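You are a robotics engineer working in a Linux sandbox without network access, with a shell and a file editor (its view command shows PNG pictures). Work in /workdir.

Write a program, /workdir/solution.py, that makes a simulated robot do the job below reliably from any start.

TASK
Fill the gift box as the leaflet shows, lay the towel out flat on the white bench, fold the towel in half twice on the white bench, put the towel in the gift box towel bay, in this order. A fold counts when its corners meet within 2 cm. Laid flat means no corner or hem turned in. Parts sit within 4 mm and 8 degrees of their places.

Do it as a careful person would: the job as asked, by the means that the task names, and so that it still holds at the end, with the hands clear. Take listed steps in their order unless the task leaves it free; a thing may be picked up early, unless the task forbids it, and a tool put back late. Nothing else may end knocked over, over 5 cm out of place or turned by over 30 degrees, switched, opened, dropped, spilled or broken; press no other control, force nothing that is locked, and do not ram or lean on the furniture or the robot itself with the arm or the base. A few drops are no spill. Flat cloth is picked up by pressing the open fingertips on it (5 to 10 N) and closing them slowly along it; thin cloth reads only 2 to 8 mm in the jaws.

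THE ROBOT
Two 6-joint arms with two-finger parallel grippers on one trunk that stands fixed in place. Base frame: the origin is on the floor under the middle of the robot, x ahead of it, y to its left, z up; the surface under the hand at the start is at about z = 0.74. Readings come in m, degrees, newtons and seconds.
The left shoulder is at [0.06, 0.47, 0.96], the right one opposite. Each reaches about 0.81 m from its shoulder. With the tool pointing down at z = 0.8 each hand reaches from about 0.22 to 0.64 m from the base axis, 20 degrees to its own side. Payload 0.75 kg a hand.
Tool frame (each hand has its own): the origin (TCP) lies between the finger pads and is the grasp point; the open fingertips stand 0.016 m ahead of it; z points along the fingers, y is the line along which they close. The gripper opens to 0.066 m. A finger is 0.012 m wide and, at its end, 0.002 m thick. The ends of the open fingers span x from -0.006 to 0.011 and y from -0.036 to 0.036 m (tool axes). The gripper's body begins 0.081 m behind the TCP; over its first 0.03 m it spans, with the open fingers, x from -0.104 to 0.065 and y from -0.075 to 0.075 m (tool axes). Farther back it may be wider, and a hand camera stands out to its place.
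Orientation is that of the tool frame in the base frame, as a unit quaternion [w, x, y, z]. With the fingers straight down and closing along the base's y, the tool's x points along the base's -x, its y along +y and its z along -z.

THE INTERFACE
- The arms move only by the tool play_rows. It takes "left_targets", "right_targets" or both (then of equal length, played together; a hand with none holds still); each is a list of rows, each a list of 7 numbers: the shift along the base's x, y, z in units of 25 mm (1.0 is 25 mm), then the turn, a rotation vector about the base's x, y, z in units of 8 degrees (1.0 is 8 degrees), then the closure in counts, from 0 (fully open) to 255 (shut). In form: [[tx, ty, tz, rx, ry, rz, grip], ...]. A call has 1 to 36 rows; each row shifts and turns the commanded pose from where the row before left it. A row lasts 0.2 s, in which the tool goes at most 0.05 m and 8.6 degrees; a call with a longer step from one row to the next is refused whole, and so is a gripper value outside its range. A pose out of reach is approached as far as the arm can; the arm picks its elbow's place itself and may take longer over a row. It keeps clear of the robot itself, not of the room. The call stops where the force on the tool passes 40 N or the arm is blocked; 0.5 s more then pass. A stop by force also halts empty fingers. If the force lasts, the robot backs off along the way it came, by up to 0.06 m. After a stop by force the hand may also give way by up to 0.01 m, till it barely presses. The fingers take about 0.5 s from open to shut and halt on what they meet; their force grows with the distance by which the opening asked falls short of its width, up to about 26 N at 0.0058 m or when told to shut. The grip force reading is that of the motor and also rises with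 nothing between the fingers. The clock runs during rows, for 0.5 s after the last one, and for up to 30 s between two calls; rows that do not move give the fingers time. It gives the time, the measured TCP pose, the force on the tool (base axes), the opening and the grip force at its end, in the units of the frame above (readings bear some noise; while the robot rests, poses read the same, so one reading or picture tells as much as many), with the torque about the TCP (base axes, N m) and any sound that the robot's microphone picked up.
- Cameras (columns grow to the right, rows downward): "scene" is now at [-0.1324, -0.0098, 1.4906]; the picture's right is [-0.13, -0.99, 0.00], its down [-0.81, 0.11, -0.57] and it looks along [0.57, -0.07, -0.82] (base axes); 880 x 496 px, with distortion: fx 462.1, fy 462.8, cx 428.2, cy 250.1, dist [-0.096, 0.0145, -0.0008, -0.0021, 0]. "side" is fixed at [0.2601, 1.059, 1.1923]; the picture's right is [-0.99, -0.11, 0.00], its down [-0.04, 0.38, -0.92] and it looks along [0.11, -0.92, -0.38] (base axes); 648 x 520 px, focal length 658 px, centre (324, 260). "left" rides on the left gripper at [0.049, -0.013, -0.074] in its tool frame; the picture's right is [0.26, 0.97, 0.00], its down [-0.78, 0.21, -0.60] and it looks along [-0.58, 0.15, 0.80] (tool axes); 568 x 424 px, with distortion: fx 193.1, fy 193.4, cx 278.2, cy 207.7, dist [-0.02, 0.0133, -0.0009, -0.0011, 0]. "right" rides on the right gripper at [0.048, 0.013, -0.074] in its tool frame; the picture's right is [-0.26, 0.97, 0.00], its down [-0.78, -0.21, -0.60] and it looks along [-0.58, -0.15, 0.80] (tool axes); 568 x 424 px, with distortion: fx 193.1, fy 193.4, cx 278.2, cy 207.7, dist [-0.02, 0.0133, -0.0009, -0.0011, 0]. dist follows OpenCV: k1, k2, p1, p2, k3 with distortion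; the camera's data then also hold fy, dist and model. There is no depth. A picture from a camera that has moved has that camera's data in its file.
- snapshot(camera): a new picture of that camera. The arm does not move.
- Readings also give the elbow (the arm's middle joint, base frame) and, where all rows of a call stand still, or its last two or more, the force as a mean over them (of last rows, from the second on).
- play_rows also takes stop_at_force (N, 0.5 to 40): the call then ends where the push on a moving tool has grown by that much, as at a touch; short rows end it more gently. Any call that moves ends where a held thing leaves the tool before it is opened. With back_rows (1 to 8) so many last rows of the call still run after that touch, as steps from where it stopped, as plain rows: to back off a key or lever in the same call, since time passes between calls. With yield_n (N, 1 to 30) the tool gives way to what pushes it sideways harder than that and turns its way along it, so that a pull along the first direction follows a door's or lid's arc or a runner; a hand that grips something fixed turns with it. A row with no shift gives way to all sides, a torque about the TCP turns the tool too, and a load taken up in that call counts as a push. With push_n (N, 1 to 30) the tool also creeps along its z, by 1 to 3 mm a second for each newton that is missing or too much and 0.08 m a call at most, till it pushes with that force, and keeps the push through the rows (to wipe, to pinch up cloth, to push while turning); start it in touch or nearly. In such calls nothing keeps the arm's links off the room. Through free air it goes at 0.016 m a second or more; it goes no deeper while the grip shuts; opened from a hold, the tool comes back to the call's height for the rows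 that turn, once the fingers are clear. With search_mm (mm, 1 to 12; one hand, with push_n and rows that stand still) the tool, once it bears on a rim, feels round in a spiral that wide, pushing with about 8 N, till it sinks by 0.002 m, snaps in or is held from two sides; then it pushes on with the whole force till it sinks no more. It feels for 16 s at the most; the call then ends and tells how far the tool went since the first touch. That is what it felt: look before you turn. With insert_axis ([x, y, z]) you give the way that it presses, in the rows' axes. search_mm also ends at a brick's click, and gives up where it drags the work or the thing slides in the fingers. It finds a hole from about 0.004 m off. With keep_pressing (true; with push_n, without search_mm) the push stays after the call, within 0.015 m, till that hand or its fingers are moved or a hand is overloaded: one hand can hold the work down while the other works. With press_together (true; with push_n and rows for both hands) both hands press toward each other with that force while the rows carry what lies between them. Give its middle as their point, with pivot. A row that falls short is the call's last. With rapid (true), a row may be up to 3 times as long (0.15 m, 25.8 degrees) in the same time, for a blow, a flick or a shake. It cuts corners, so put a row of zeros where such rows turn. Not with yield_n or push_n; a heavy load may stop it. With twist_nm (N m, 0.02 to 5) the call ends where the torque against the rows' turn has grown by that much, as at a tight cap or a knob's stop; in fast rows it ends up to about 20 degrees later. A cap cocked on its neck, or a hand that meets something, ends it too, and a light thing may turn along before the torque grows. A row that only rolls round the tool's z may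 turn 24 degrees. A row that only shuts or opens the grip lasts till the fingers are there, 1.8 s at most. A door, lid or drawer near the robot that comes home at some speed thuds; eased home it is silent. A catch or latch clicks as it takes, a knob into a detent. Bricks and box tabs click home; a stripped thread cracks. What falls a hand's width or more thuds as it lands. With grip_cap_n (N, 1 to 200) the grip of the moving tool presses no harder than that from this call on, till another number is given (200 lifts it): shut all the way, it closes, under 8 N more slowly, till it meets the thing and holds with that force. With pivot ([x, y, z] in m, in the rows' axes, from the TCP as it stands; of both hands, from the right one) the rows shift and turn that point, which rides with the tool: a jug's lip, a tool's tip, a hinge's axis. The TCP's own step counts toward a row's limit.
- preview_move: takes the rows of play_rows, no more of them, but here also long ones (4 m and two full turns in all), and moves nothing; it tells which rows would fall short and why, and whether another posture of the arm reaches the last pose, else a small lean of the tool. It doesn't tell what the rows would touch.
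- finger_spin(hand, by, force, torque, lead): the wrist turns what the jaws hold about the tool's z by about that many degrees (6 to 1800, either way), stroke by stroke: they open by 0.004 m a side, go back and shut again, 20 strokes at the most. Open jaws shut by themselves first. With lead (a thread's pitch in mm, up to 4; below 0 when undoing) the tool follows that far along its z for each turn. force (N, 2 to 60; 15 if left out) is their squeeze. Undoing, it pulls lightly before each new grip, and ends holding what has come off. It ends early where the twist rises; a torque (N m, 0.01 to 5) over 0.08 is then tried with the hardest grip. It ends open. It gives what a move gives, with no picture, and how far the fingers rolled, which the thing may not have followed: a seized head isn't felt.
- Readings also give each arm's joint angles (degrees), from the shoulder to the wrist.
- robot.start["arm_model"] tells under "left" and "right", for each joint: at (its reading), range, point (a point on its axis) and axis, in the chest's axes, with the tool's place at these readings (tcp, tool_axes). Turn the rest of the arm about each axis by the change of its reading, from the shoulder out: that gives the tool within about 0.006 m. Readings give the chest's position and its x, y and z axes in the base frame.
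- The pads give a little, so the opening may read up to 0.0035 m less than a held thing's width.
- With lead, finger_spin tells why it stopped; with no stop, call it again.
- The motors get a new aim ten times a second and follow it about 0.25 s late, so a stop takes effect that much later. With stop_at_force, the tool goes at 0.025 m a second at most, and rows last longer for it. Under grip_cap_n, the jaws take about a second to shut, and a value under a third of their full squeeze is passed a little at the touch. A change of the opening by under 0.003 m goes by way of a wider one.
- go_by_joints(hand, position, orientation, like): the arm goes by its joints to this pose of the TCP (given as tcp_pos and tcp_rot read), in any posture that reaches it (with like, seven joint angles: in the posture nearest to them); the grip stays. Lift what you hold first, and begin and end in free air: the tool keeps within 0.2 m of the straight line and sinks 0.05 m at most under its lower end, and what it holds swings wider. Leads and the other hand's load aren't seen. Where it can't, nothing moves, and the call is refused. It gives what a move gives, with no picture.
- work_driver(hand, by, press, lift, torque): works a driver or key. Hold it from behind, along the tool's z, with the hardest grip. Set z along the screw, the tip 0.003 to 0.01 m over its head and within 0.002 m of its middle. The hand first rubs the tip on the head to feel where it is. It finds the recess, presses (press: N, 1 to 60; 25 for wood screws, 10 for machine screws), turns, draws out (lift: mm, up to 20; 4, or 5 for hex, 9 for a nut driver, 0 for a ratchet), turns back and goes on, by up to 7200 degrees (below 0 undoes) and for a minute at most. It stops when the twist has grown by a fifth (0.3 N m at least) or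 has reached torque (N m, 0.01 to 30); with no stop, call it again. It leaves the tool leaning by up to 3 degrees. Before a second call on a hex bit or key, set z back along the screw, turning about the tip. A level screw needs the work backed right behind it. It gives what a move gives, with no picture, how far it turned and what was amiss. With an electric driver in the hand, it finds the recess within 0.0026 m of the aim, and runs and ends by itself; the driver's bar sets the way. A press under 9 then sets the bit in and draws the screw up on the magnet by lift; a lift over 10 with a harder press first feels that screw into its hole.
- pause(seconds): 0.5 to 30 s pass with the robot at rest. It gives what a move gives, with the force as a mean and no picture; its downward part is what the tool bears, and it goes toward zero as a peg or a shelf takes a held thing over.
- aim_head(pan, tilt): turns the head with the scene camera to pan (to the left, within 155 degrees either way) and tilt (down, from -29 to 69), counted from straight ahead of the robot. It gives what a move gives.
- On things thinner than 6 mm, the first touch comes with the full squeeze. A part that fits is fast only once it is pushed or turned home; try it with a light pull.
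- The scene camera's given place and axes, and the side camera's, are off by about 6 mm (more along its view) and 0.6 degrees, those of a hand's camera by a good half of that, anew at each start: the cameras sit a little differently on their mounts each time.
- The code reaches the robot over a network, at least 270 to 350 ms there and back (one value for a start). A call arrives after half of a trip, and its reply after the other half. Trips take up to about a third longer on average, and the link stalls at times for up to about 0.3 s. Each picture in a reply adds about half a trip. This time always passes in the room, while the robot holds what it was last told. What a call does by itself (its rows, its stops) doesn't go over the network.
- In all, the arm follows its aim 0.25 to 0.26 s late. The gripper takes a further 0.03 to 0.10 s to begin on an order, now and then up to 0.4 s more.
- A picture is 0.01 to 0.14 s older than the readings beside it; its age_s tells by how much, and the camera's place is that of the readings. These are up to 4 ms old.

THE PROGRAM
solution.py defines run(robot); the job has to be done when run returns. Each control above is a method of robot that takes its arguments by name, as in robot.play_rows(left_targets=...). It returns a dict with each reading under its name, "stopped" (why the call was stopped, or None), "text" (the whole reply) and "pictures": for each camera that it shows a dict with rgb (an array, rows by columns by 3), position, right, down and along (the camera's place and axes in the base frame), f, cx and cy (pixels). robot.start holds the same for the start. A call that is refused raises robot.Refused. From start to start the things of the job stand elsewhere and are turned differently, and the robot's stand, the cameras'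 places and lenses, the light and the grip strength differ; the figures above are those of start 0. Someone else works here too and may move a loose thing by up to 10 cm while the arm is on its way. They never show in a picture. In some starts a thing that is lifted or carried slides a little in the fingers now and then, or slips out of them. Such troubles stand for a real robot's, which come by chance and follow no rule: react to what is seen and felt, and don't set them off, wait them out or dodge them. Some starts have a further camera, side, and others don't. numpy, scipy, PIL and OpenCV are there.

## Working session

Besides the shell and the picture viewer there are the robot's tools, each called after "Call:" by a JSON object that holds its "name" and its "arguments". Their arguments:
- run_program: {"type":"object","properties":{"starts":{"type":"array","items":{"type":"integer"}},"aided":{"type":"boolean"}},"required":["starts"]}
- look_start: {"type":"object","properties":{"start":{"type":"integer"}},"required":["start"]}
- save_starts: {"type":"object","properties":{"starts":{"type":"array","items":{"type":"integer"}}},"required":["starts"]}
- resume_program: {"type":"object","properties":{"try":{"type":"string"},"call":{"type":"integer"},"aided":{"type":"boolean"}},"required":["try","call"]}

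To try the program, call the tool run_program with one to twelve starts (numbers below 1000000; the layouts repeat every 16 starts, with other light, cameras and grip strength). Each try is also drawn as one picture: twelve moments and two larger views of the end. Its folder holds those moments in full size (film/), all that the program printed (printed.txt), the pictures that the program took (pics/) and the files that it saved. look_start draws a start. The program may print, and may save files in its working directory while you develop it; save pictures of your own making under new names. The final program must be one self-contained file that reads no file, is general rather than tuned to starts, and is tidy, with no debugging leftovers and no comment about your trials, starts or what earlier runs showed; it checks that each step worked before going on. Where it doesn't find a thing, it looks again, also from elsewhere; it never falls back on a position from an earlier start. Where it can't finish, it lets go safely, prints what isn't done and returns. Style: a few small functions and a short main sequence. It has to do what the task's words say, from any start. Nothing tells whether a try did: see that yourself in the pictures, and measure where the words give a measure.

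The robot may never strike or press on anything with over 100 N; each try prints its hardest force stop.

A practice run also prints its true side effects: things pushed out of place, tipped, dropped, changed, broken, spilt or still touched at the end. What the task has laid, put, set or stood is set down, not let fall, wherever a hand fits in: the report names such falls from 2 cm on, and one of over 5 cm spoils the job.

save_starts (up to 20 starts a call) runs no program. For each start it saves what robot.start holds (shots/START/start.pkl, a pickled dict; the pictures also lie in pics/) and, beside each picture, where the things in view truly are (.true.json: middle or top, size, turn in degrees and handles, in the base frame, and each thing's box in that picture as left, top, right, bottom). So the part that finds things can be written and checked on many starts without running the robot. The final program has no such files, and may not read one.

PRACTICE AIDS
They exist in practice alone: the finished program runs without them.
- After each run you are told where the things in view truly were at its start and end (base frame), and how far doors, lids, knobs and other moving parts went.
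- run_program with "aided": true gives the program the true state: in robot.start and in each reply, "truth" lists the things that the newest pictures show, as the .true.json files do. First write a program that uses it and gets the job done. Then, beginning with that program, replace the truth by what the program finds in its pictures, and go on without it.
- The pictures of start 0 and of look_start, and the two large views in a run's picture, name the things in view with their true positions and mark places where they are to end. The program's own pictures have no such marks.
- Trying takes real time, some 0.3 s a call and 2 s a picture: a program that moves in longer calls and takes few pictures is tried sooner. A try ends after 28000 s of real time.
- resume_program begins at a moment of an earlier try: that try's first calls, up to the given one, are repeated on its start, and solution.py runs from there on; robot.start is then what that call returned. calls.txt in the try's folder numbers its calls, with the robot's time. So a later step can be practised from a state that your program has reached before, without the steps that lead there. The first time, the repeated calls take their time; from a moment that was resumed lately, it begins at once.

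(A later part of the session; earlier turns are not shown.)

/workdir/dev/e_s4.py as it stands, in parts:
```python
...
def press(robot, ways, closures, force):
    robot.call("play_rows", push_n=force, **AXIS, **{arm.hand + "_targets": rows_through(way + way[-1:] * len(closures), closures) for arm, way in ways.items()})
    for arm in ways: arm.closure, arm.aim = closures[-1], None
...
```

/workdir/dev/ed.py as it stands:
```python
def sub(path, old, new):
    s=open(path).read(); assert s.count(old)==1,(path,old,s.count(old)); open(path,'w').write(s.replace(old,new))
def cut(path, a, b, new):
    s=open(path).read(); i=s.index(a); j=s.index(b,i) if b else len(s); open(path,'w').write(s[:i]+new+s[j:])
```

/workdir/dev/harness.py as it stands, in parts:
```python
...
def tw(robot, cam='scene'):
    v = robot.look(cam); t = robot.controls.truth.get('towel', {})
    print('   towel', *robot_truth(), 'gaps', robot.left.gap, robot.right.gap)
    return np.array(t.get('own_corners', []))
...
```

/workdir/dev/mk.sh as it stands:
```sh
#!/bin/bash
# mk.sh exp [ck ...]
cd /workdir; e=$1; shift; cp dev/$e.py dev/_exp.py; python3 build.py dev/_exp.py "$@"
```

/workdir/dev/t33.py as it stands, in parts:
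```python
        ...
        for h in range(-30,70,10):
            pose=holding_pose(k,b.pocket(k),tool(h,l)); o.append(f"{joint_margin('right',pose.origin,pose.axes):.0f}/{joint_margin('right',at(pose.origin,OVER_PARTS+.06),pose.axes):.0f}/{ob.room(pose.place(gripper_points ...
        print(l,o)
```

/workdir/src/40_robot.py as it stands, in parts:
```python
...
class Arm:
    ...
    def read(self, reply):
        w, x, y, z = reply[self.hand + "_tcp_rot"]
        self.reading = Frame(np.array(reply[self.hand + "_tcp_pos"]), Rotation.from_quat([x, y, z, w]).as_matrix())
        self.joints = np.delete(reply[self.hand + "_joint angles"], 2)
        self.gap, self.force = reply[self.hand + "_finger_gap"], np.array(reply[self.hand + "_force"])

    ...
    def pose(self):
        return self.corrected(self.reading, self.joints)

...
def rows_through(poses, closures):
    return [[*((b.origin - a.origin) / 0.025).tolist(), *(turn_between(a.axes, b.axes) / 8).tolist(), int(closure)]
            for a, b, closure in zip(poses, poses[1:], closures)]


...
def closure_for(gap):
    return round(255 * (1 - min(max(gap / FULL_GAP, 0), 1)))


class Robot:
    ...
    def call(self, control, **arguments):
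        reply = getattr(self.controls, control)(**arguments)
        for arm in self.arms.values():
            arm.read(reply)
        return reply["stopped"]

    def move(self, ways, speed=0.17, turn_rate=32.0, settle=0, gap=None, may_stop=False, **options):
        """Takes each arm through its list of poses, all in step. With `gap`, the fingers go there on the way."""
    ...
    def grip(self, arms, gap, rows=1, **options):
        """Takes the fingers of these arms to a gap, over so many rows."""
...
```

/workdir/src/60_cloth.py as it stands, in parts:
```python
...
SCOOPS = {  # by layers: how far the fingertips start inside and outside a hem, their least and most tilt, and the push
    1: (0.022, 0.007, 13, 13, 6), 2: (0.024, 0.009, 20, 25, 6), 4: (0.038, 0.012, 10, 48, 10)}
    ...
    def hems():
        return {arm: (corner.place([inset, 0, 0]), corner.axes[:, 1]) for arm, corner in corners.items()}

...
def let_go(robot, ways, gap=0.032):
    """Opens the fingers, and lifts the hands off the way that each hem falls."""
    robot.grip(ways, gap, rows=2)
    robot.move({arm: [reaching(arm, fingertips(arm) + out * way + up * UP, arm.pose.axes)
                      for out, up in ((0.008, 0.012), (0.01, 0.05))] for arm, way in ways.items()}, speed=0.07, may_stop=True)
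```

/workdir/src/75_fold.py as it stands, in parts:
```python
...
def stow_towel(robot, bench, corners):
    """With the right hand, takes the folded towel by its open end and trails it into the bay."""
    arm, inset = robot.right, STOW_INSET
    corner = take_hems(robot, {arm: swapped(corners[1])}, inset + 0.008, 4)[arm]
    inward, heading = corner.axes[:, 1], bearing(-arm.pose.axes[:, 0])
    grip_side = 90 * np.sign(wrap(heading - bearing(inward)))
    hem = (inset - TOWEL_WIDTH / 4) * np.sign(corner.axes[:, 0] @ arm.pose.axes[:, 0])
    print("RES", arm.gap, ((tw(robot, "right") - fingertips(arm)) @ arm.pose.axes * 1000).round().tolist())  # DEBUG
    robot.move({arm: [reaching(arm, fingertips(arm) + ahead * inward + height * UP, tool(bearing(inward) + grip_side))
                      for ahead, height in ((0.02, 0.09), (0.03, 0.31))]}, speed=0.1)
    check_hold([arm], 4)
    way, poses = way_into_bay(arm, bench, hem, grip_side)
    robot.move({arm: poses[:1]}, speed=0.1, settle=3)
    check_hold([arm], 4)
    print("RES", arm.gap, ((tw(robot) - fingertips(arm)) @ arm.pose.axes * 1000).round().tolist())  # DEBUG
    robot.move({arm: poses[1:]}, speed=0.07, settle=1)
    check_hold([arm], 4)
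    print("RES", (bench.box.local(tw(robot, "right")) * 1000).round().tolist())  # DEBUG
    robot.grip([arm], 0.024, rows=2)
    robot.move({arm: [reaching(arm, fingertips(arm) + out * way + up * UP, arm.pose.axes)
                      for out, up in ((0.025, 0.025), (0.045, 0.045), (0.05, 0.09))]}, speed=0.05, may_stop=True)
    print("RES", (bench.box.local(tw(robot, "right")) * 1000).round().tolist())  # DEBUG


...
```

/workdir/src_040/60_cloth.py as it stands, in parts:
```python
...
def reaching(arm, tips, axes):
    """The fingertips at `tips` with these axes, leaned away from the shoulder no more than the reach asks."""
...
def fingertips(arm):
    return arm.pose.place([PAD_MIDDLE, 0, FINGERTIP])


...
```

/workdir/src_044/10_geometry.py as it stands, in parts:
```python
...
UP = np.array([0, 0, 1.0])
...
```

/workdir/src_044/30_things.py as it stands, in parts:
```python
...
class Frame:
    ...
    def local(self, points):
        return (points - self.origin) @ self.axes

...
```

```bash
cd /workdir && cat src/60_cloth.py src/90_main.py && cat dev/e_s4.py dev/e_s.py dev/res.sh
```

```text
# ---------------------------------------------------------------- handling cloth

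SCOOPS = {  # by layers: how far the fingertips start inside and outside a hem, their least and most tilt, and the push
    1: (0.022, 0.007, 13, 13, 6), 2: (0.024, 0.009, 20, 25, 6), 4: (0.038, 0.012, 10, 48, 10)}
RISE = 0.0035  # a layer's thickness under a pressing fingertip
EXCESS = ((-0.013, 0.018), (-0.02, 0.025), (-0.025, 0.03))  # by folds: how far a side may be off its length
INSET = 0.025  # a single hem is held this far from its corner


def fingertips_at(xy, heading, lean, z=BENCH):
    return with_fingertips(at(xy, z), tool(heading, lean))


def least_lean(arm, places, margin=2.0):
    """The least lean with which the fingertips reach all these (place, heading); None if there is none."""
    for lean in range(0, 43, 3):
        poses = [fingertips_at(xy, heading, lean, BENCH + z) for xy, heading in places for z in (0, 0.07)]
        if all(arm.reaches(pose, margin) for pose in poses):
            return lean
    return None


def depth_in(mask):
    """For each place of the plan, how far it lies inside the mask."""
    return cv2.distanceTransform(mask.astype(np.uint8), cv2.DIST_L2, 5) * Plan.CELL


def lowest_tip_height(pose, gap):
    """How far the lowest corner of the fingertips is above the bench."""
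    return pose.place(list(itertools.product((-0.002, 0.008), (-gap / 2, gap / 2), [FINGERTIP])))[:, 2].min() - BENCH


def press(robot, ways, closures, force):
    """Takes the hands along their ways and the fingers through the closures while the fingertips press down."""
    robot.call("play_rows", push_n=force, **{
        arm.hand + "_targets": rows_through(way + way[-1:] * len(closures), closures) for arm, way in ways.items()})
    for arm in ways:
        arm.closure, arm.aim = closures[-1], None


def touch_down(robot, poses, height=0.0):
    """Lowers the open fingertips at these poses till they bear on what lies there, about `height` over the bench."""
    poses = {arm: shifted(pose, (height + 0.006 - lowest_tip_height(pose, arm.gap)) * UP) for arm, pose in poses.items()}
    robot.move({arm: [shifted(pose, 0.008 * UP), pose] for arm, pose in poses.items()}, speed=0.04, may_stop=True)
    for _ in range(4):
        before = {arm: arm.pose.origin[2] for arm in poses}
        press(robot, {arm: [arm.pose] for arm in poses}, [max(arm.closure for arm in poses)] * 4, 8)
        print("  touch", [(round(1000 * lowest_tip_height(arm.pose, arm.gap), 1), arm.force[2]) for arm in poses])  # DEBUG
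        if all(before[arm] - arm.pose.origin[2] < 0.0005 or arm.force[2] > 9 for arm in poses):
            return


def pinch(robot, arm, pose, height):
    """Presses the open fingertips on the cloth at this pose and closes them slowly along it."""
    touch_down(robot, {arm: pose}, height)
    press(robot, {arm: [arm.pose]}, [*np.linspace(arm.closure, 255, 12), 255, 255], 8)


def scoop_way(arm, hem, inward, layers, height=0.0):
    """The tool's poses while the fingers shut from astride a hem: the inner tip stays, the outer keeps on the bench."""
    inside, outside, least, most, _ = SCOOPS[layers]
    gaps = np.linspace(inside + outside, 0, int((inside + outside) / 0.0035) + 1)
    tilts = np.clip(np.degrees(np.arcsin(layers * RISE / np.maximum(gaps, layers * RISE))), least, most)
    heading = arm.azimuth(hem) + wrap(bearing(inward) + 90 - arm.azimuth(hem), 180)
    for more, lean in itertools.product((0, 6, -6, 12), range(0, 37, 3)):
        way = []
        for gap, tilt in zip(gaps, tilts + more):
            rise = max(gap * math.sin(math.radians(tilt)), 0.0018 * layers + 0.001)
            way.append(with_fingertips(at(hem + inward * (inside - gap / 2), BENCH + height + rise / 2),
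                                       turned(tilt * np.cross(inward, UP)) @ tool(heading, lean)))
        if arm.reaches(way[0], 1.5) and arm.reaches(way[-1], 1.5):
            return way
    raise Trouble(f"the towel lies out of the {arm.hand} arm's reach")


def scoop(robot, hems, layers):
    """Takes hems, given as (point, inward): one fingertip pins the cloth, the other slides under its edge."""
    ways = {arm: scoop_way(arm, *hem, layers) for arm, hem in hems.items()}
    touch_down(robot, {arm: way[0] for arm, way in ways.items()})
    steps = len(next(iter(ways.values())))
    press(robot, ways, [*np.linspace(closure_for(sum(SCOOPS[layers][:2])), 255, steps), 255, 255], SCOOPS[layers][-1])
    robot.move({arm: [shifted(arm.pose, 0.022 * UP)] for arm in hems}, speed=0.06, may_stop=True)
    print("  scoop", [(arm.hand, arm.gap) for arm in hems])  # DEBUG
    return all(holds_cloth(arm, layers) for arm in hems)


def holds_cloth(arm, layers=1):
    return arm.gap > 0.00175 * layers - 0.0005


def towel_evidence(view, hidden=False):
    """For each pixel: 1 where it shows the towel, -1 where it doesn't, 0 where something is in the way."""
    like = view.likeness(TOWEL_COLOUR)
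    return (2 * like - 1) * ~(view.robot_mask & (like < 0.5) | hidden)


def fit_corner(view, guess, reach, hidden=False):
    """The towel's corner near the guess, a frame whose x and y run along its hems; and how fully its tip shows."""
    evidence, radius, found = towel_evidence(view, hidden), reach + 0.04, []
    steps = np.arange(-radius, radius, 0.001)
    grid = np.stack(np.meshgrid(steps, steps, [0], indexing="ij"), -1)[:, :, 0]
    away = np.linalg.norm(grid, axis=2)
    for turn in range(-18, 19, 3):
        frame = Frame(guess.origin, rot("z", turn) @ guess.axes)
        seen = view.sample(evidence, view.project(frame.place(grid))) * (away < radius)
        score = seen[::-1, ::-1].cumsum(0).cumsum(1)[::-1, ::-1] - 200 * away - 1e6 * (away > reach) - 0.03 * turn ** 2
        row, column = np.unravel_index(np.argmax(score), score.shape)
        tip = seen[row + 3:row + 20, column + 3:column + 20]
        found.append((score.max(), Frame(frame.place(grid[row, column]), frame.axes),
                      np.maximum(tip, 0).sum() / max(np.abs(tip).sum(), 60)))
    return max(found, key=lambda f: f[0])[1:]


def corner_frame(place, along, across, layers=1):
    """A corner on the bench; its x is `along` one hem, its y is the level normal on the side of `across`."""
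    x = unit(at(along, 0))
    y = np.cross(UP, x) * np.sign(np.cross(UP, x)[:2] @ across[:2])
    return Frame(at(place, BENCH + layers * LAYER * 0.7), np.array([x, y, UP]).T)


def grooves(view, z):
    """The part of the plan where a dark line shows on the level z, as along a hem that lies on cloth."""
    shade = cv2.GaussianBlur(Plan.of(view, np.log(np.maximum(view.colours[..., 1], 0.02)), z), (0, 0), 0.6)
    return cv2.morphologyEx(shade, cv2.MORPH_BLACKHAT, disc(3)) > 0.1


def towel_corners(view, folds, floor=0.0, hidden=False):
    """The corners of the towel if it lies as a smooth rectangle, folded so many times; else None.

    Their frames have x along its length and come in the order far left, far right, near right, near left."""
    layers, size = 2 ** folds, np.array([TOWEL_LENGTH / (1 + (folds > 1)), TOWEL_WIDTH / (1 + (folds > 0))])
    plan = Plan.of(view, towel_evidence(view, hidden), BENCH + floor + layers * LAYER)
    middle, _ = fit_rectangle(plan, size / 2)
    axes, fits = rot("z", wrap(middle.heading + 90, 180) - 90), []
    for a, b in ((-1, 1), (1, 1), (1, -1), (-1, -1)):
        guess = corner_frame(middle.origin + axes @ at(size * (a, b) / 2, 0), -a * axes[:, 0], -b * axes[:, 1], layers)
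        fits.append(fit_corner(view, shifted(guess, floor * UP), 0.025, hidden))
    places = np.array([corner.origin for corner, _ in fits])
    inside = Plan.area(places)
    astray = ((plan < 0) & (depth_in(inside) > 0.012) | (plan > 0) & grown(inside, 30) & ~grown(inside, 6)
              | (plan > 0) & grooves(view, BENCH + floor + layers * LAYER) & (depth_in(inside) > 0.024)).sum()
    excess = np.linalg.norm(places - np.roll(places, -1, 0), axis=1) - np.tile(size, 2)
    print("  corners", places[:, :2].round(3).tolist(), [round(float(f), 2) for _, f in fits], astray, (excess * 1000).round(), ((plan > 0) & grooves(view, BENCH + floor + layers * LAYER) & (depth_in(inside) > 0.024)).sum())  # DEBUG
    print("  truth", robot_truth())  # DEBUG
    least, most = EXCESS[folds]
    if min(fill for _, fill in fits) < 0.75 or astray * Plan.CELL ** 2 > 0.0001 or excess.min() < least or excess.max() > most:
        return None
    return [corner for corner, _ in fits]


def see_corner(robot, arm, guess, reach):
    corner, fill = fit_corner(robot.look(arm.hand), guess, reach)
    print("  corner", arm.hand, ((corner.origin - guess.origin) * 1000).round(), round(float(fill), 2), robot.controls.near(corner.origin))  # DEBUG
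    if fill < 0.5 or length(corner.origin - guess.origin) > reach - 0.002:
        raise Trouble("a corner of the towel is not where it was seen")
    return corner


def take_hems(robot, corners, inset, layers):
    """Has each arm scoop the hem that runs along its corner's x, `inset` from that corner."""
    def hems():
        return {arm: (corner.place([inset, 0, 0]), corner.axes[:, 1]) for arm, corner in corners.items()}

    for _ in range(3):
        hover = {arm: scoop_way(arm, *hem, layers, 0.037)[0] for arm, hem in hems().items()}
        level = np.clip(max(arm.pose.origin[2] for arm in corners), BENCH + 0.1, BENCH + 0.18)
        robot.move({arm: [reaching(arm, at(pose.origin, level), pose.axes), pose] for arm, pose in hover.items()},
                   settle=1, gap=sum(SCOOPS[layers][:2]))
        corners = {arm: see_corner(robot, arm, corner, 0.03) for arm, corner in corners.items()}
        if scoop(robot, hems(), layers):
            return corners
        robot.move({arm: [shifted(arm.pose, -0.014 * UP)] for arm in corners}, speed=0.06, may_stop=True)
        let_go(robot, {arm: -inward for arm, (_, inward) in hems().items()})
    raise Trouble("the fingers keep missing the towel's hem")


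def check_hold(arms, layers=1):
    if not all(holds_cloth(arm, max(layers - 0.5, 1)) for arm in arms):
        raise Trouble("the towel slipped out of the fingers")


def let_go(robot, ways, gap=0.032):
    """Opens the fingers, and lifts the hands off the way that each hem falls."""
    robot.grip(ways, gap, rows=2)
    robot.move({arm: [reaching(arm, fingertips(arm) + out * way + up * UP, arm.pose.axes)
                      for out, up in ((0.008, 0.012), (0.01, 0.05))] for arm, way in ways.items()}, speed=0.07, may_stop=True)


# ---------------------------------------------------------------- the job

def lower_towel(robot, bench):
    """Puts the towel down with the hand that holds it highest; the other hand lets go and gets out of the way."""
    arm = max(robot.arms.values(), key=lambda arm: (arm.closure == 255, holds_cloth(arm), fingertips(arm)[2]))
    if arm.closure == 255 and fingertips(arm)[2] > BENCH + 0.05:
        robot.grip([robot.other(arm)], FULL_GAP)
        robot.park(robot.other(arm))
        put_down(robot, bench, arm)


def free_hands(robot, bench):
    """Sets down whatever the hands hold, and opens them."""
    try:
        (set_part_aside if bench.hold else lower_towel)(robot, bench)
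    except (Trouble, robot.controls.Refused) as trouble:
        print("While freeing the hands:", trouble)
    if bench.hold:
        bench.lost, bench.hold = bench.hold.arm.pose.origin, None
    for arm in robot.arms.values():
        if arm.closure == 255:
            robot.grip([arm], min(arm.gap + 0.02, FULL_GAP))


def attempt(step, robot, bench, *arguments):
    """Runs a step; if it goes wrong, says why, frees the hands and returns False."""
    try:
        step(robot, bench, *arguments)
        return True
    except (Trouble, robot.controls.Refused) as trouble:
        print(f"{step.__name__.replace('_', ' ')}: {trouble}")
        print(_tb.format_exc()[-500:] if not isinstance(trouble, Trouble) else "", robot.controls.n)  # DEBUG
        free_hands(robot, bench)
        return False


def insist(step, robot, bench, *arguments, tries=5):
    """Runs a step till it works, with a new look over the bench after each failure."""
    for _ in range(tries):
        if attempt(step, robot, bench, *arguments):
            return
        attempt(survey, robot, bench)
    raise Trouble(f"gave up on the step '{step.__name__.replace('_', ' ')}'")


def fill_box(robot, bench):
    """Packs the parts step by step; within a step the far pockets first, as the hand reaches over the near ones."""
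    insist(calibrate, robot, bench)
    checkpoint(robot, bench, "cal")  # DEBUG
    for kind in sorted(LEAFLET, key=lambda kind: (kind.step, -length(bench.pocket(kind).origin - shoulder("right")))):
        insist(pack_part, robot, bench, kind)
        checkpoint(robot, bench, f"p{len(bench.packed)}")  # DEBUG


def pack_towel(robot, bench, done=0):
    """Takes the towel through its steps and looks after each; one that spoils it has them begun anew."""
    steps, failed = (spread_towel, fold_lengthwise, fold_across, stow_towel), False
    for _ in range(24):
        insist(survey, robot, bench)
        checkpoint(robot, bench, f"done{done}_{robot.controls.n}", done)  # DEBUG
        if done == len(steps) and towel_in_bay(bench):
            return
        corners = towel_corners(bench.view, done - 1) if 0 < done < len(steps) else None
        done = done if corners else 0
        print("STEP", steps[done].__name__)  # DEBUG
        if attempt(steps[done], robot, bench, corners):
            done, failed = done + 1, False
        else:
            done, failed = 0 if failed else done, True
    raise Trouble("gave up on the towel")


def return_tray(robot, bench):
    if bench.tray_home:
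        slide_tray(robot, bench, bench.tray_home, 0.02)


def run(controls):
    robot, bench = Robot(controls), Bench()
    robot.call("aim_head", **HEAD)
    try:
        fill_box(robot, bench)
        pack_towel(robot, bench)
    except Trouble as trouble:
        left = [f"the {kind.name}" for kind in LEAFLET if kind not in bench.packed] + ["the towel"]
        print(f"Not done ({trouble}). Still to be packed: {', '.join(left)}.")
    try:
        insist(return_tray, robot, bench)
        robot.park()
    except (Trouble, controls.Refused) as trouble:
        print(f"The tray is not back in its place, or the hands are not clear ({trouble}).")
QUIET = True
def spread(c): return round(1000 * max(length((a - b)[:2]) for a in c for b in c), 1)
def rel(c): return f"{spread(c)} {((c - c.mean(0)) * 1000).round()[:, :2].astype(int).tolist()} z {((c[:, 2] - BENCH) * 1000).round()}"
def press(robot, ways, closures, force):
    robot.call("play_rows", push_n=force, **AXIS, **{arm.hand + "_targets": rows_through(way + way[-1:] * len(closures), closures) for arm, way in ways.items()})
    for arm in ways: arm.closure, arm.aim = closures[-1], None
def experiment(robot, bench, extra):
    global RISE, AXIS
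    arm = robot.right; survey(robot, bench); corner = swapped(towel_corners(bench.view, 2)[1]); print("RES", rel(np.array(robot_truth()[0])))
    for sc, RISE, AXIS, inset, tilt, last in VARIANTS:
        SCOOPS[4] = sc
        corner = take_hems(robot, {arm: corner}, inset, 4)[arm]
        inward, heading = corner.axes[:, 1], bearing(-arm.pose.axes[:, 0]); side = 90 * np.sign(wrap(heading - bearing(inward)))
        t0 = fingertips(arm)
        robot.move({arm: [reaching(arm, at(t0 + ahead * inward, BENCH + height), tool(bearing(inward) + side)) for ahead, height in ((0.02, 0.1), (0.04, 0.28))]}, speed=0.1, settle=2)
        c = tw(robot, "right"); print("RES hang", arm.gap, ((c - fingertips(arm)) @ arm.pose.axes * 1000).round().astype(int).tolist())
        if spread(c) > 60 or np.ptp(c[:, 2]) > 0.06: return
        way, up = np.array([0, -1.0, 0]), tool(90 + side); middle = np.array([0.43, 0.125, BENCH])
        robot.move({arm: [reaching(arm, middle + along * way + height * UP, turned(share * tilt * np.cross(-way, UP)) @ up) for along, height, share in BAY_PATH[1:-1] + (last,)]}, speed=0.07, settle=1)
        print("RES held", rel(tw(robot, "right")))
        robot.grip([arm], 0.024, rows=2)
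        robot.move({arm: [reaching(arm, fingertips(arm) + out * way + up * UP, arm.pose.axes) for out, up in ((0.025, 0.02), (0.045, 0.04), (0.05, 0.09))]}, speed=0.05, may_stop=True)
        c = tw(robot, "right"); print("RES laid", rel(c))
        corner = corner_frame((c[:, 0].max() + 0.004, c[:, 1].min()), np.array([-1.0, 0, 0]), np.array([0, 1.0, 0]), 4)
VARIANTS = [((0.038, 0.012, 10, 48, 10), 0.0035, {'insert_axis': [0, 0, -1]}, 0.045, 40, (0.08, 0.014, 1))] * 2
QUIET = True
def spread(c): return round(1000 * max(length((a - b)[:2]) for a in c for b in c), 1), round(1000 * max(length(a - b) for a in c for b in c), 1)
def experiment(robot, bench, extra):
    survey(robot, bench); corners = towel_corners(bench.view, 2); print('RES before', spread(np.array(robot_truth()[0])))
    stow_towel(robot, bench, corners)
    survey(robot, bench); c = np.array(robot_truth()[0]); print('RES', towel_in_bay(bench), spread(c), (bench.box.local(c) * 1000).round().tolist())
    if TRAY: insist(return_tray, robot, bench); robot.park()
TRAY = True
cd /workdir/dev; date; r=$(ls ../runs | tail -1); grep "RES\|scoop\|Trouble\|^   \[\|ways\|tray\|Error" ../runs/$r/printed.txt | cut -c1-230 | tr '\n' '~' | sed 's/~   \[/ [/g' | tr '~' '\n'
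```

```bash
cd /workdir && cat src/40_robot.py dev/harness.py dev/e_all.py
```

```text
# ---------------------------------------------------------------- moving the robot

FULL_GAP, FINGERTIP, PAD_MIDDLE = 0.066, 0.016, 0.003
GRIPPER_BODY = np.array([*itertools.product((-0.04, 0.04), (-0.075, 0.075), [-0.081]), (0.066, 0, -0.07),
                         (-0.104, 0, -0.081), (-0.02, 0, -0.2), (0.02, 0, -0.2)])
PARKED = {"left": Frame(np.array([0.25, 0.62, 1.02]), tool(30)), "right": Frame(np.array([0.24, -0.66, 1.02]), tool(-30))}


class Arm:
    """One arm: its last readings, and the errors of its joints' zeros and of its camera's mount."""

    def __init__(self, hand, reply):
        self.hand, self.closure = hand, 0
        self.offsets, self.mount, self.aim = np.zeros(6), np.zeros(6), None
        self.read(reply)
        self.seen_from_camera = Frame(*View(reply["pictures"][hand]).given).relate(self.reading)

    def read(self, reply):
        w, x, y, z = reply[self.hand + "_tcp_rot"]
        self.reading = Frame(np.array(reply[self.hand + "_tcp_pos"]), Rotation.from_quat([x, y, z, w]).as_matrix())
        self.joints = np.delete(reply[self.hand + "_joint angles"], 2)
        self.gap, self.force = reply[self.hand + "_finger_gap"], np.array(reply[self.hand + "_force"])

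    def corrected(self, read, joints, mount=np.zeros(6)):
        """Where a frame that rides on the gripper truly is."""
        (p, r), (true_p, true_r) = forward(self.hand, joints), forward(self.hand, joints + self.offsets)
        return Frame(true_p + true_r @ (r.T @ (read.origin - p) + mount[:3]), true_r @ turned(mount[3:]) @ r.T @ read.axes)

    @property
    def pose(self):
        return self.corrected(self.reading, self.joints)

    def solve(self, pose, twist=0.0):
        """The joint angles for a pose; of the wrist's two postures, the one whose twist is nearer to the given one."""
        q = inverse(self.hand, pose.origin, pose.axes)
        flipped = np.r_[q[:3], wrap(q[3] + 180), -q[4], wrap(q[5] + 180)]
        return min(q, flipped, key=lambda angles: abs(angles[3] - twist))

    def bend(self, pose):
        """By how many degrees the wrist is bent downward. When it is nearly straight, the arm follows badly."""
        q = self.solve(pose)
        return q[4] * math.cos(math.radians(q[3]))

    def reaches(self, pose, margin=0.0):
        """Whether the joints allow this pose, and the gripper's body keeps off the robot's own platform."""
        x, _, z = pose.place(GRIPPER_BODY).T
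        if np.any((x < np.where(z < 0.835, 0.18, 0.148) + 0.002 * margin) & (z < 0.9)):
            return False
        return joint_margin(self.hand, pose.origin, pose.axes) > margin

    def azimuth(self, position):
        return bearing(position[:2] - shoulder(self.hand)[:2])

    def between(self, a, b, share):
        """A pose on the straight way from a to b; a wide turn goes the way that the wrist allows."""
        if length(turn_between(a.axes, b.axes)) > 100:
            middle = Frame((a.origin + b.origin) / 2, forward(self.hand, (self.solve(a) + self.solve(b)) / 2)[1])
            a, b, share = (a, middle, 2 * share) if share < 0.5 else (middle, b, 2 * share - 1)
        return Frame(a.origin + share * (b.origin - a.origin), turned(share * turn_between(a.axes, b.axes)) @ a.axes)

    def softness(self, q):
        """Degrees by which each joint sags under the arm's weight, and by which friction lets it trail."""
        position, axes = forward(self.hand, q)
        reach = length((position - 0.15 * axes[:, 2] - shoulder(self.hand))[:2])
        return (np.array([0, 3.1 * reach - 0.33, 0.5, 0, 0.15, 0]),
                np.array([0.27, 0.27 + 1.1 * reach, 0.4, 0.1, 0.12, 0.25]))

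    def aims(self, poses):
        """The joint aims from here through these poses, each led by the sag and the friction to be overcome.

        They end early where the wrist would turn over."""
        if not all(self.reaches(pose, -2.4) for pose in poses[len(poses) // 4:]):
            raise Trouble(f"a pose is out of the {self.hand} arm's reach")
        twist = self.joints[3]
        rest = self.solve(self.pose, twist) - self.offsets
        sag, band = self.softness(rest)
        lead = 0 * band if self.aim is None else np.clip(self.aim + sag - rest, -band - 0.3, band + 0.3)
        aims = [rest + lead - sag]
        for pose in poses:
            q = self.solve(pose, twist) - self.offsets
            twist = q[3] if abs(q[4]) > 4 else twist
            if abs(twist) > (125 if pose.origin[2] > BENCH + 0.15 else 159):
                break
            sag, band = self.softness(q)
            moves = np.abs(q - rest) > 0.05
            lead, rest = np.where(moves, band * np.sign(q - rest), lead), np.where(moves, q, rest)
            aims.append(q + lead - sag)
        return aims

    def arc(self, start, goal):
        """Poses from start to goal with every joint turning evenly."""
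        first = self.solve(start, self.joints[3])
        return [Frame(*forward(self.hand, q)) for q in np.linspace(first, self.solve(goal), 13)]


def in_step(ways, speed, turn_rate, settle):
    """For each arm, a pose a row along its way; all arms pass their waypoints together, and rest for `settle` rows."""
    ways = {arm: [arm.pose] + list(way) for arm, way in ways.items()}
    spans = np.max([[max(length(b.origin - a.origin) / speed, length(turn_between(a.axes, b.axes)) / turn_rate, 1e-3)
                     for a, b in zip(way, way[1:])] for way in ways.values()], axis=0)
    steps = np.minimum(np.arange(1, math.ceil(spans.sum() / 0.2) + 2), 2)
    clock = np.cumsum(np.minimum(steps, steps[::-1]), dtype=float)
    marks = np.interp(clock / clock[-1] * spans.sum(), np.r_[0, np.cumsum(spans)], np.arange(len(spans) + 1))
    marks = np.r_[marks, [marks[-1]] * settle]
    legs = np.minimum(marks.astype(int), len(spans) - 1)
    return {arm: [arm.between(way[leg], way[leg + 1], mark - leg) for leg, mark in zip(legs, marks)]
            for arm, way in ways.items()}


def rows_through(poses, closures):
    return [[*((b.origin - a.origin) / 0.025).tolist(), *(turn_between(a.axes, b.axes) / 8).tolist(), int(closure)]
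            for a, b, closure in zip(poses, poses[1:], closures)]


def fingertips(arm):
    return arm.pose.place([PAD_MIDDLE, 0, FINGERTIP])


def with_fingertips(tips, axes):
    return Frame(tips - axes @ [PAD_MIDDLE, 0, FINGERTIP], axes)


def reaching(arm, tips, axes):
    """The fingertips at `tips` with these axes, leaned away from the shoulder no more than the reach asks."""
    hinge = rot("z", arm.azimuth(tips) - 90)[:, 0]
    poses = (with_fingertips(tips, turned(lean * hinge) @ axes) for lean in range(0, 121, 3))
    return next((pose for pose in poses if arm.reaches(pose, 2.5)), with_fingertips(tips, axes))


def raised(arm, z):
    """The tool where it is, with the fingertips no lower than z."""
    return reaching(arm, at(fingertips(arm), max(fingertips(arm)[2], z)), arm.pose.axes)


def shifted(pose, shift):
    return Frame(pose.origin + shift, pose.axes)


def at_height(pose, z):
    return Frame(at(pose.origin, z), pose.axes)


def closure_for(gap):
    return round(255 * (1 - min(max(gap / FULL_GAP, 0), 1)))


class Robot:
    """The robot in true coordinates."""

    def __init__(self, controls):
        self.controls = controls
        self.arms = {hand: Arm(hand, controls.start) for hand in SIDE}
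        self.left, self.right = self.arms["left"], self.arms["right"]
        self.head_error = np.zeros(6)

    def other(self, arm):
        return self.left if arm is self.right else self.right

    def call(self, control, **arguments):
        reply = getattr(self.controls, control)(**arguments)
        for arm in self.arms.values():
            arm.read(reply)
        return reply["stopped"]

    def move(self, ways, speed=0.17, turn_rate=32.0, settle=0, gap=None, may_stop=False, **options):
        """Takes each arm through its list of poses, all in step. With `gap`, the fingers go there on the way."""
        paths = in_step(ways, speed, turn_rate, settle)
        aims = {arm: arm.aims(poses) for arm, poses in paths.items()}
        count, plans = min(map(len, aims.values())), {}
        for arm, poses in paths.items():
            closures = np.linspace(arm.closure, arm.closure if gap is None else closure_for(gap), len(poses) + 1)
            plans[arm] = aims[arm][:count], closures[1:].round()
        stopped = count > 1 and self.play(plans, **options)
        if stopped and not may_stop:
            raise Trouble(f"the move was stopped ({stopped})")
        for arm, poses in paths.items():
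            away = [length(arm.pose.origin - pose.origin) for pose in poses]
            print("  FAR", arm.hand, round(away[-1], 3), self.controls.n) if away[-1] > 0.012 else 0  # DEBUG
            if not stopped and (len(aims[arm]) == count <= len(poses) or abs(arm.joints[4]) < 8 and away[-1] > 0.012):
                bent = [k for k in range(np.argmin(away) + 1, len(poses)) if abs(arm.solve(poses[k])[4]) > 12]
                print("  STUCK", arm.hand, arm.joints, bent[:1], len(poses), self.controls.n)  # DEBUG
                self.free_wrist(arm, poses[bent[0] if bent else -1])
                if bent:
                    return self.move({arm: paths[arm][bent[0]:] for arm in paths}, speed, turn_rate, 0, gap, may_stop)
        if not may_stop and any(length(arm.pose.origin - poses[-1].origin) > 0.035 for arm, poses in paths.items()):
            raise Trouble("an arm did not get where it was sent")

    def free_wrist(self, arm, pose):
        """Takes an arm whose wrist has stuck straight or has turned over to this pose, by its joints."""
        straightened = [arm.joints * [1, 1, 1, 1, 0.1, 1]] if abs(arm.joints[4]) > 30 else []
        for q in straightened + [arm.solve(pose) - arm.offsets]:
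            position, axes = forward(arm.hand, q - arm.softness(q)[0])
            self.call("go_by_joints", hand=arm.hand, position=position.tolist(), like=np.insert(q, 2, 0).tolist(),
                      orientation=np.roll(Rotation.from_matrix(axes).as_quat(), 1).tolist())
        arm.aim = None

    def swing(self, goals, level=BENCH, **options):
        """Lifts the fingertips to the level, and takes the arms to these poses with every joint turning evenly."""
        self.move({arm: arm.arc(raised(arm, level), goal) for arm, goal in goals.items()}, **options)

    def play(self, plans, **options):
        """Plays each arm's joint aims and closures, with overlong rows split; returns why it stopped, if it did."""
        rows = {arm: np.array(rows_through([Frame(*forward(arm.hand, q)) for q in aims], closures))
                for arm, (aims, closures) in plans.items()}
        sizes = [np.linalg.norm(table[:, :6].reshape(-1, 2, 3), axis=2) / (1.95, 1.05) for table in rows.values()]
        pieces = np.max(sizes, axis=(0, 2)).astype(int) + 1
        rows = {arm: [[*(row[:6] / count).tolist(), int(row[6])] for row, count in zip(table, pieces) for _ in range(count)]
                for arm, table in rows.items()}
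        for first in range(0, pieces.sum(), 36):
            batch = {arm: table[first:first + 36] for arm, table in rows.items()}
            stopped = self.call("play_rows", **{arm.hand + "_targets": table for arm, table in batch.items()}, **options)
            for arm, table in batch.items():
                arm.closure, arm.aim = table[-1][6], arm.joints if stopped else plans[arm][0][-1]
            if stopped:
                return stopped
        return None

    def grip(self, arms, gap, rows=1, **options):
        """Takes the fingers of these arms to a gap, over so many rows."""
        goal, targets = closure_for(gap), {}
        for arm in arms:
            closures = np.linspace(arm.closure, goal, rows + 1)[1:].round()
            targets[arm.hand + "_targets"] = [[0, 0, 0, 0, 0, 0, int(c)] for c in (*closures, goal)]
            arm.closure = goal
        return self.call("play_rows", **targets, **options)

    def settle_at(self, goals, tolerance=0.001, tries=4, **options):
        """Brings the arms to these poses as nearly as their friction allows."""
        for _ in range(tries):
            ways = {arm: [goal] for arm, goal in goals.items() if length(goal.origin - arm.pose.origin) > tolerance}
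            if not ways:
                return
            self.move(ways, speed=0.06, **options)

    def travel(self, arm, goal, level, **options):
        """Up to the level, across, and down to the goal."""
        here = arm.pose
        way = [at_height(pose, max(level, pose.origin[2])) for pose in (here, goal)]
        self.move({arm: way + [goal]}, **options)

    def park(self, *arms):
        """Takes the arms up and out of the scene camera's view."""
        goals = {arm: PARKED[arm.hand] for arm in arms or self.arms.values()
                 if length(arm.pose.origin - PARKED[arm.hand].origin) > 0.03}
        if goals:
            self.swing(goals, BENCH + 0.125, speed=0.2)

    def look(self, camera):
        """A new view. A hand's view also tells where that arm has crept to since its last readings."""
        view, arm = View(self.controls.snapshot(camera=camera)["pictures"][camera]), self.arms.get(camera)
        view.camera, view.joints = camera, arm and arm.joints
        if arm:
            arm.reading = Frame(*view.given).carry(arm.seen_from_camera)
        return self.aligned(view)

    def aligned(self, view):
        """Gives the view its camera's true place, as far as that is known."""
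        if view.camera in self.arms:
            arm = self.arms[view.camera]
            camera = arm.corrected(Frame(*view.given), view.joints, arm.mount)
        else:
            camera = Frame(*view.given).moved(self.head_error)
        view.eye, view.axes = camera.origin, camera.axes
        return view


def gripper_points(hand, gap):
    """Points on the gripper's underside and flanks, in tool axes."""
    points = []
    for back in (0, 0.008, 0.018, 0.03, 0.042, 0.055, 0.07, 0.085):
        for x in (-0.003 - 0.15 * back, 0.003, 0.008 + 0.2 * back):
            for y in np.linspace(gap / 2, gap / 2 + min(0.002 + 0.43 * back, 0.035), 3):
                points += [(x, y, FINGERTIP - back), (x, -y, FINGERTIP - back)]
    points += itertools.product(np.linspace(-0.04, 0.04, 5), np.linspace(-0.075, 0.075, 9), [-0.081])
    points += itertools.product((-0.104, -0.08, -0.06), (-0.025, 0, 0.025), [-0.081])
    points += itertools.product((-0.04, 0.04), (-0.04, 0, 0.04), (-0.12, -0.16, -0.2))
    points += itertools.product((0.038, 0.052, 0.066), -0.013 * SIDE[hand] + np.array([-0.015, 0, 0.015]), (-0.07, -0.09))
    return np.array(points)


import pickle as _pk, time as _tm, traceback as _tb
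np.set_printoptions(precision=3, suppress=True, linewidth=170)
CAP = 2350
class Rec:
    """dev proxy: counts calls, logs replies"""
    def __init__(s, r, n=0):
        s.r, s.start, s.n, s.log, s.Refused, s.t0, s.last, s.truth = r, r.start, n, [], r.Refused, _tm.time(), r.start, {}
        s.time = r.start.get('time_s', 0); s.note(r.start)
    def note(s, o):
        for t in o.get('truth') or []: s.truth[t['name']] = t
    def near(s, p):
        c = np.array(s.truth.get('towel', {}).get('own_corners', []))
        if not len(c) or p is None: return ''
        k = int(np.argmin(np.linalg.norm(c - p, axis=1))); return f'corner {k} off {((p - c[k]) * 1000).round()} (z {c[:, 2]})'
    def __getattr__(s, name):
        def f(**a):
            if _tm.time() - s.t0 > CAP: raise TimeoutError('cap')
            o = getattr(s.r, name)(**a); s.n += 1; s.note(o)
            if 'time_s' in o: s.last = o; s.time = o['time_s']
            if o.get('stopped'): print('   [call', s.n, 'stopped:', o['stopped'][:90], ']')
            s.log.append((s.n, name, a, {k: ({c: {x: y for x, y in p.items() if x != 'rgb'} for c, p in v.items()} if k == 'pictures' else v) for k, v in o.items()}))
            return o
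        return f
_look = Robot.look
_views = []
def _look2(self, camera):
    v = _look(self, camera); c = self.controls
    cv2.imwrite(f'v{c.n:04d}_{camera}.png', v.rgb[:, :, ::-1])
    _views.append(dict(n=c.n, camera=camera, eye=v.eye, axes=v.axes, lens=v.lens, dist=v.dist, given=v.given, joints=v.joints, truth=dict(c.truth),
                       pose={h: (a.pose.origin, a.pose.axes, a.gap) for h, a in self.arms.items()}))
    print(f'   [{c.n} {camera}]')
    return v
Robot.look = _look2
def checkpoint(robot, bench, name, extra=None):
    fr = lambda f: None if f is None else (f.origin, f.axes)
    st = dict(n=robot.controls.n, head=robot.head_error, arms={h: (a.offsets, a.mount, a.aim, a.closure) for h, a in robot.arms.items()}, time=robot.controls.time, seen={h: fr(a.seen_from_camera) for h, a in robot.arms.items()},
              bench={k: (('F', fr(v)) if isinstance(v, Frame) else v) for k, v in vars(bench).items() if k not in ('parts', 'packed', 'view', 'hold', 'tried')},
              parts={k.name: fr(f) for k, f in bench.parts.items()}, packed=[k.name for k in bench.packed], extra=extra)
    _pk.dump(st, open(f'ck_{name}.pkl', 'wb')); print(f'== checkpoint {name} call {robot.controls.n} t={robot.controls.time} real={_tm.time()-robot.controls.t0:.0f}')
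def restore(controls, st):
    def init(a, hand, reply): a.hand = hand; a.read(reply); a.seen_from_camera = Frame(*st['seen'][hand])
    Arm.__init__ = init
    robot, bench = Robot(Rec(controls, st['n'])), Bench(); K = {k.name: k for k in LEAFLET}
    robot.head_error = st['head']
    for h, v in st['arms'].items(): a = robot.arms[h]; a.offsets, a.mount, a.aim, a.closure = v; a.aim = None if a.aim is None or np.abs(a.aim).max() < 3 else a.aim
    for k, v in st['bench'].items(): setattr(bench, k, Frame(*v[1]) if isinstance(v, tuple) and v and isinstance(v[0], str) and v[0] == 'F' else v)
    if isinstance(bench.tray, np.ndarray): bench.tray = None
    bench.parts = {K[n]: Frame(*f) for n, f in st['parts'].items()}; bench.packed = {K[n] for n in st['packed']}
    return robot, bench
def run(controls):
    if STATE:
        import base64, zlib
        st = min(_pk.loads(zlib.decompress(base64.b64decode(STATE))), key=lambda st: abs(st['time'] - controls.start['time_s'])); robot, bench = restore(controls, st); extra = st['extra']
    else:
        robot, bench, extra = Robot(Rec(controls)), Bench(), None
    try: experiment(robot, bench, extra)
    except Exception: print('\n'.join(l for l in _tb.format_exc().splitlines() if '^^' not in l and '~~' not in l)[-600:])
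    _pk.dump(robot.controls.log, open('log.pkl', 'wb')); _pk.dump(_views, open('views.pkl', 'wb'))
    print(f'end t={robot.controls.time} real={_tm.time()-robot.controls.t0:.0f}')
    if QUIET: print('\n' * 1 + ' ' * 3000)
_REC = []
_init = Rec.__init__
def _init2(s, *a): _init(s, *a); _REC[:] = [s]
Rec.__init__ = _init2
def robot_truth():
    t = _REC[0].truth.get('towel', {}); return np.array(t.get('own_corners', [])).round(3).tolist(), t.get('lies_open')
def tw(robot, cam='scene'):
    v = robot.look(cam); t = robot.controls.truth.get('towel', {})
    print('   towel', *robot_truth(), 'gaps', robot.left.gap, robot.right.gap)
    return np.array(t.get('own_corners', []))
def pairs(c):
    return 'pairs ' + str({f'{i}{j}': ((c[i] - c[j]) * 1000).round().tolist() for i in range(len(c)) for j in range(i) if np.linalg.norm(c[i] - c[j]) < 0.1})
def part_truth(kind):
    T = _REC[0].truth; t, b = T.get(kind.name), T.get('gift box')
    if not t or not b: return ''
    box = level_frame(b['centre'], b['yaw']); return 'truth', ((box.local(np.array(t['centre'])) - at(kind.pocket, BOX_FLOOR + kind.height / 2)) * 1000).round(1), t.get('tilt')
QUIET = True
def experiment(robot, bench, extra):
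    if extra is None and not bench.box:
        robot.call("aim_head", **HEAD); fill_box(robot, bench)
    pack_towel(robot, bench, extra or 0)
    insist(return_tray, robot, bench); robot.park()
    print('FINAL', pairs(tw(robot)), [part_truth(k)[1:] for k in LEAFLET])
```

```bash
cd /workdir && grep -H "scoop\|STEP" runs/04[34]_*/printed.txt | sed 's/runs\///; s/\/printed.txt//' | awk -F: '{a[$1]=a[$1] " " $2} END{for(k in a) print k, a[k]}' | sed "s/  scoop //g; s/'left', /L/g; s/'right', /R/g; s/STEP //g; s/0\.00//g" | sort | cut -c1-330; for r in 053 054 055 056; do grep -h "scoop\|RES hang" runs/${r}_*/printed.txt | cut -c1-120; done
```

```text
044_start16  spread_towel [(R23)] fold_lengthwise [(L3), (R25)] fold_across [(L39)] spread_towel spread_towel
044_start17  spread_towel [(R24)] fold_lengthwise [(L24), (R24)] fold_across [(L4)] stow_towel [(R64)] [(R4)] [(R76)] spread_towel [(R28)] fold_lengthwise [(L28), (R28)] fold_across [(L36)]
044_start18  spread_towel [(R22)] fold_lengthwise [(L31), (R25)] fold_across [(L42)] stow_towel [(R76)] spread_towel spread_towel spread_towel spread_towel [(L34)] fold_lengthwise [(L25), (R25)] fold_across [(L36)]
044_start25  spread_towel spread_towel [(L25)] fold_lengthwise [(L29), (R25)] fold_across [(L4)] stow_towel [(R79)] spread_towel [(R27)] fold_lengthwise
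  scoop [('right', 0.0087)]
  scoop [('right', 0.0095)]
RES hang 0.009 [[-43.0, -22.0, -6.0], [-50.0, -6.0, -17.0], [-51.0, -0.0, -26.0], [-46.0, 12.0, -17.0]]
  scoop [('right', 0.0095)]
RES hang 0.0092 [[-45.0, -21.0, -14.0], [-51.0, -6.0, -19.0], [-53.0, 1.0, -28.0], [-47.0, 11.0, -21.0]]
  scoop [('right', 0.0095)]
RES hang 0.009 [[-45.0, -18.0, -3.0], [-32.0, -25.0, -12.0], [-37.0, -15.0, -30.0], [-35.0, 6.0, -35.0]]
```

```bash
cd /workdir && cp -r src src_057 && PYTHONPATH=dev python3 - <<'E'
from ed import *
p='src/60_cloth.py'
sub(p,'''RISE = 0.0035''','''HELD = {1: (0.00125, 0.00125), 2: (0.003, 0.0021), 4: (0.0082, 0.0074)}  # by layers: the least gap when taken, and later
RISE = 0.0035''')
sub(p,'''    """Takes the hands along their ways and the fingers through the closures while the fingertips press down."""
    robot.call("play_rows", push_n=force, **{
        arm.hand + "_targets": rows_through(way + way[-1:] * len(closures), closures) for arm, way in ways.items()})
    for arm in ways:
        arm.closure, arm.aim = closures[-1], None
''','''    """Takes the hands along their ways and the fingers through the closures while the fingertips press down."""
    stopped = robot.call("play_rows", push_n=force, **{
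        arm.hand + "_targets": rows_through(way + way[-1:] * len(closures), closures) for arm, way in ways.items()})
    for arm in ways:
        arm.closure, arm.aim = closures[-1], None
    return not stopped
''')
sub(p,'''    press(robot, ways, [*np.linspace(closure_for(sum(SCOOPS[layers][:2])), 255, steps), 255, 255], SCOOPS[layers][-1])
''','''    shut = press(robot, ways, [*np.linspace(closure_for(sum(SCOOPS[layers][:2])), 255, steps), 255, 255], SCOOPS[layers][-1])
''')
sub(p,'''    return all(holds_cloth(arm, layers) for arm in hems)


def holds_cloth(arm, layers=1):
    return arm.gap > 0.00175 * layers - 0.0005
''','''    return shut and all(arm.gap > HELD[layers][0] for arm in hems)


def holds_cloth(arm, layers=1):
    return arm.gap > HELD[layers][1]
''')
sub(p,'''holds_cloth(arm, max(layers - 0.5, 1))''','''holds_cloth(arm, layers)''')
sub(p,'''        let_go(robot, {arm: -inward for arm, (_, inward) in hems().items()})
''','''        let_go(robot, {arm: -inward for arm, (_, inward) in hems().items()}, layers)
''')
cut(p,'def let_go(',None,'''def let_go(robot, ways, layers=1):
    """Opens the fingers, and lifts the hands off the way that each hem falls."""
    gap, path = (0.024, ((0.025, 0.02), (0.045, 0.04), (0.05, 0.09))) if layers > 2 else (0.032, ((0.008, 0.012), (0.01, 0.05)))
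    robot.grip(ways, gap, rows=2)
    robot.move({arm: [reaching(arm, fingertips(arm) + out * way + up * UP, arm.pose.axes) for out, up in path]
                for arm, way in ways.items()}, speed=0.06, may_stop=True)


''')
p='src/75_fold.py'
cut(p,'    robot.grip([arm], 0.024, rows=2)','    print("RES", (bench.box.local(tw(robot, "right")) * 1000).round().tolist())  # DEBUG\n\n\ndef towel_in','    let_go(robot, {arm: way}, 4)\n')
E
grep -n "let_go\|holds_cloth" src/*.py | cut -c1-150; sed -n '/^def stow_towel/,/^def towel_in_bay/p' src/75_fold.py | tail -12
python3 - <<'E'
s=open('/workdir/dev/e_s4.py').read()
a=s.index('def press('); b=s.index('def experiment')
s=s[:a]+s[b:]
s=s[:s.index('VARIANTS = [')]+'VARIANTS = [((0.038, 0.012, 10, 48, 10), 0.0035, {}, 0.045, 40, (0.08, 0.014, 1))] * 2\n'
open('/workdir/dev/e_s4.py','w').write(s)
E
dev/mk.sh e_s4 runs/044_start18/ck_done3_375.pkl
```

```text
src/50_parts.py:193:def let_go_of_part(robot, bench):
src/50_parts.py:211:    let_go_of_part(robot, bench)
src/55_pack.py:139:    let_go_of_part(robot, bench)
src/60_cloth.py:89:def holds_cloth(arm, layers=1):
src/60_cloth.py:175:        let_go(robot, {arm: -inward for arm, (_, inward) in hems().items()}, layers)
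src/60_cloth.py:180:    if not all(holds_cloth(arm, layers) for arm in arms):
src/60_cloth.py:184:def let_go(robot, ways, layers=1):
src/62_room.py:52:        if holds_cloth(arm):
src/65_hang.py:96:    if holds_cloth(arm):
src/65_hang.py:98:        return holds_cloth(arm)
src/70_spread.py:61:    let_go(robot, dict.fromkeys(insets, np.array([-1.0, 0, 0])), 0.04)
src/70_spread.py:78:    let_go(robot, {arm: np.array([0, SIDE[arm.hand], 0])}, 0.04)
src/75_fold.py:55:    let_go(robot, dict.fromkeys(starts, way))
src/75_fold.py:111:    let_go(robot, {arm: way}, 4)
src/90_main.py:5:    arm = max(robot.arms.values(), key=lambda arm: (arm.closure == 255, holds_cloth(arm), fingertips(arm)[2]))
    way, poses = way_into_bay(arm, bench, hem, grip_side)
    robot.move({arm: poses[:1]}, speed=0.1, settle=3)
    check_hold([arm], 4)
    print("RES", arm.gap, ((tw(robot) - fingertips(arm)) @ arm.pose.axes * 1000).round().tolist())  # DEBUG
    robot.move({arm: poses[1:]}, speed=0.07, settle=1)
    check_hold([arm], 4)
    print("RES", (bench.box.local(tw(robot, "right")) * 1000).round().tolist())  # DEBUG
    let_go(robot, {arm: way}, 4)
    print("RES", (bench.box.local(tw(robot, "right")) * 1000).round().tolist())  # DEBUG


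def towel_in_bay(bench):
runs/044_start18/ck_done3_375.pkl resume at call 375
```

Call:
{"name": "resume_program", "arguments": {"try": "044_start18", "call": 375, "aided": true}}

```text
start 18: the program ran to its end; ended at 734 s after 21 calls; force stops 1, the hardest at 40 N; side effects: gift tray was pushed out of place; picture: runs/058_start18/film.png
truly, at the start (base frame, m): gift box middle [0.437, -0.391, 0.758], turned -99.0 degrees; shampoo bottle middle [0.46, 0.12, 0.781], turned 76.0 degrees; body wash bottle middle [0.548, 0.013, 0.781], turned -71.0 degrees; lotion bottle middle [0.399, 0.131, 0.781], turned -75.0 degrees; bath oil bottle middle [0.292, 0.023, 0.781], turned -162.0 degrees; bath salt jar middle [0.417, 0.033, 0.766], turned -16.0 degrees; hand cream jar middle [0.475, -0.163, 0.763], turned 28.0 degrees; candle tin middle [0.277, -0.073, 0.761], turned -12.0 degrees; towel middle [0.41, 0.329, 0.773], its own corners [[0.281, 0.344, 0.744], [0.42, 0.4, 0.749], [0.536, 0.285, 0.747], [0.436, 0.396, 0.749]], 22% lying open; white bench top [0.54, -0.03, 0.74], turned -90.0 degrees; gift box towel bay top [0.448, -0.322, 0.744], turned -99.0 degrees; towel tray middle [0.49, 0.368, 0.751], turned -113.0 degrees
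truly, at the end (base frame, m): gift box middle [0.437, -0.391, 0.758], turned -99.0 degrees; shampoo bottle middle [0.509, -0.535, 0.785], turned -12.0 degrees; body wash bottle middle [0.449, -0.524, 0.785], turned -89.0 degrees; lotion bottle middle [0.387, -0.516, 0.785], turned -63.0 degrees; bath oil bottle middle [0.326, -0.506, 0.785], turned 119.0 degrees; bath salt jar middle [0.512, -0.466, 0.77], turned -145.0 degrees; hand cream jar middle [0.427, -0.453, 0.767], turned 60.0 degrees; candle tin middle [0.343, -0.44, 0.765], turned -31.0 degrees; towel middle [0.41, 0.139, 0.752], its own corners [[0.462, 0.04, 0.743], [0.463, 0.035, 0.748], [0.465, 0.026, 0.753], [0.466, 0.036, 0.775]], 26% lying open; white bench top [0.54, -0.03, 0.74], turned -90.0 degrees; gift box towel bay top [0.448, -0.322, 0.744], turned -99.0 degrees; leaflet middle [0.75, -0.161, 0.873], turned -86.0 degrees
```

```bash
cd /workdir && bash dev/res.sh
```

```text
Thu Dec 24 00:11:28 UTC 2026
   [376 scene]
RES 16.1 [[0, 3], [1, -2], [1, -8], [-1, 8]] z [ 3.  9. 15. 29.] [378 right] [call 381 stopped: stopped in row 4 (right hand): the force on the tool passed its limit at 40 N (the reading ]
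  scoop [('right', 0.0084)] [387 right]
  scoop [('right', 0.0081)] [396 right]
    raise Trouble("a corner of the towel is not where it was seen")
<run_path>.Trouble: a corner of the towel is not where it was seen
```

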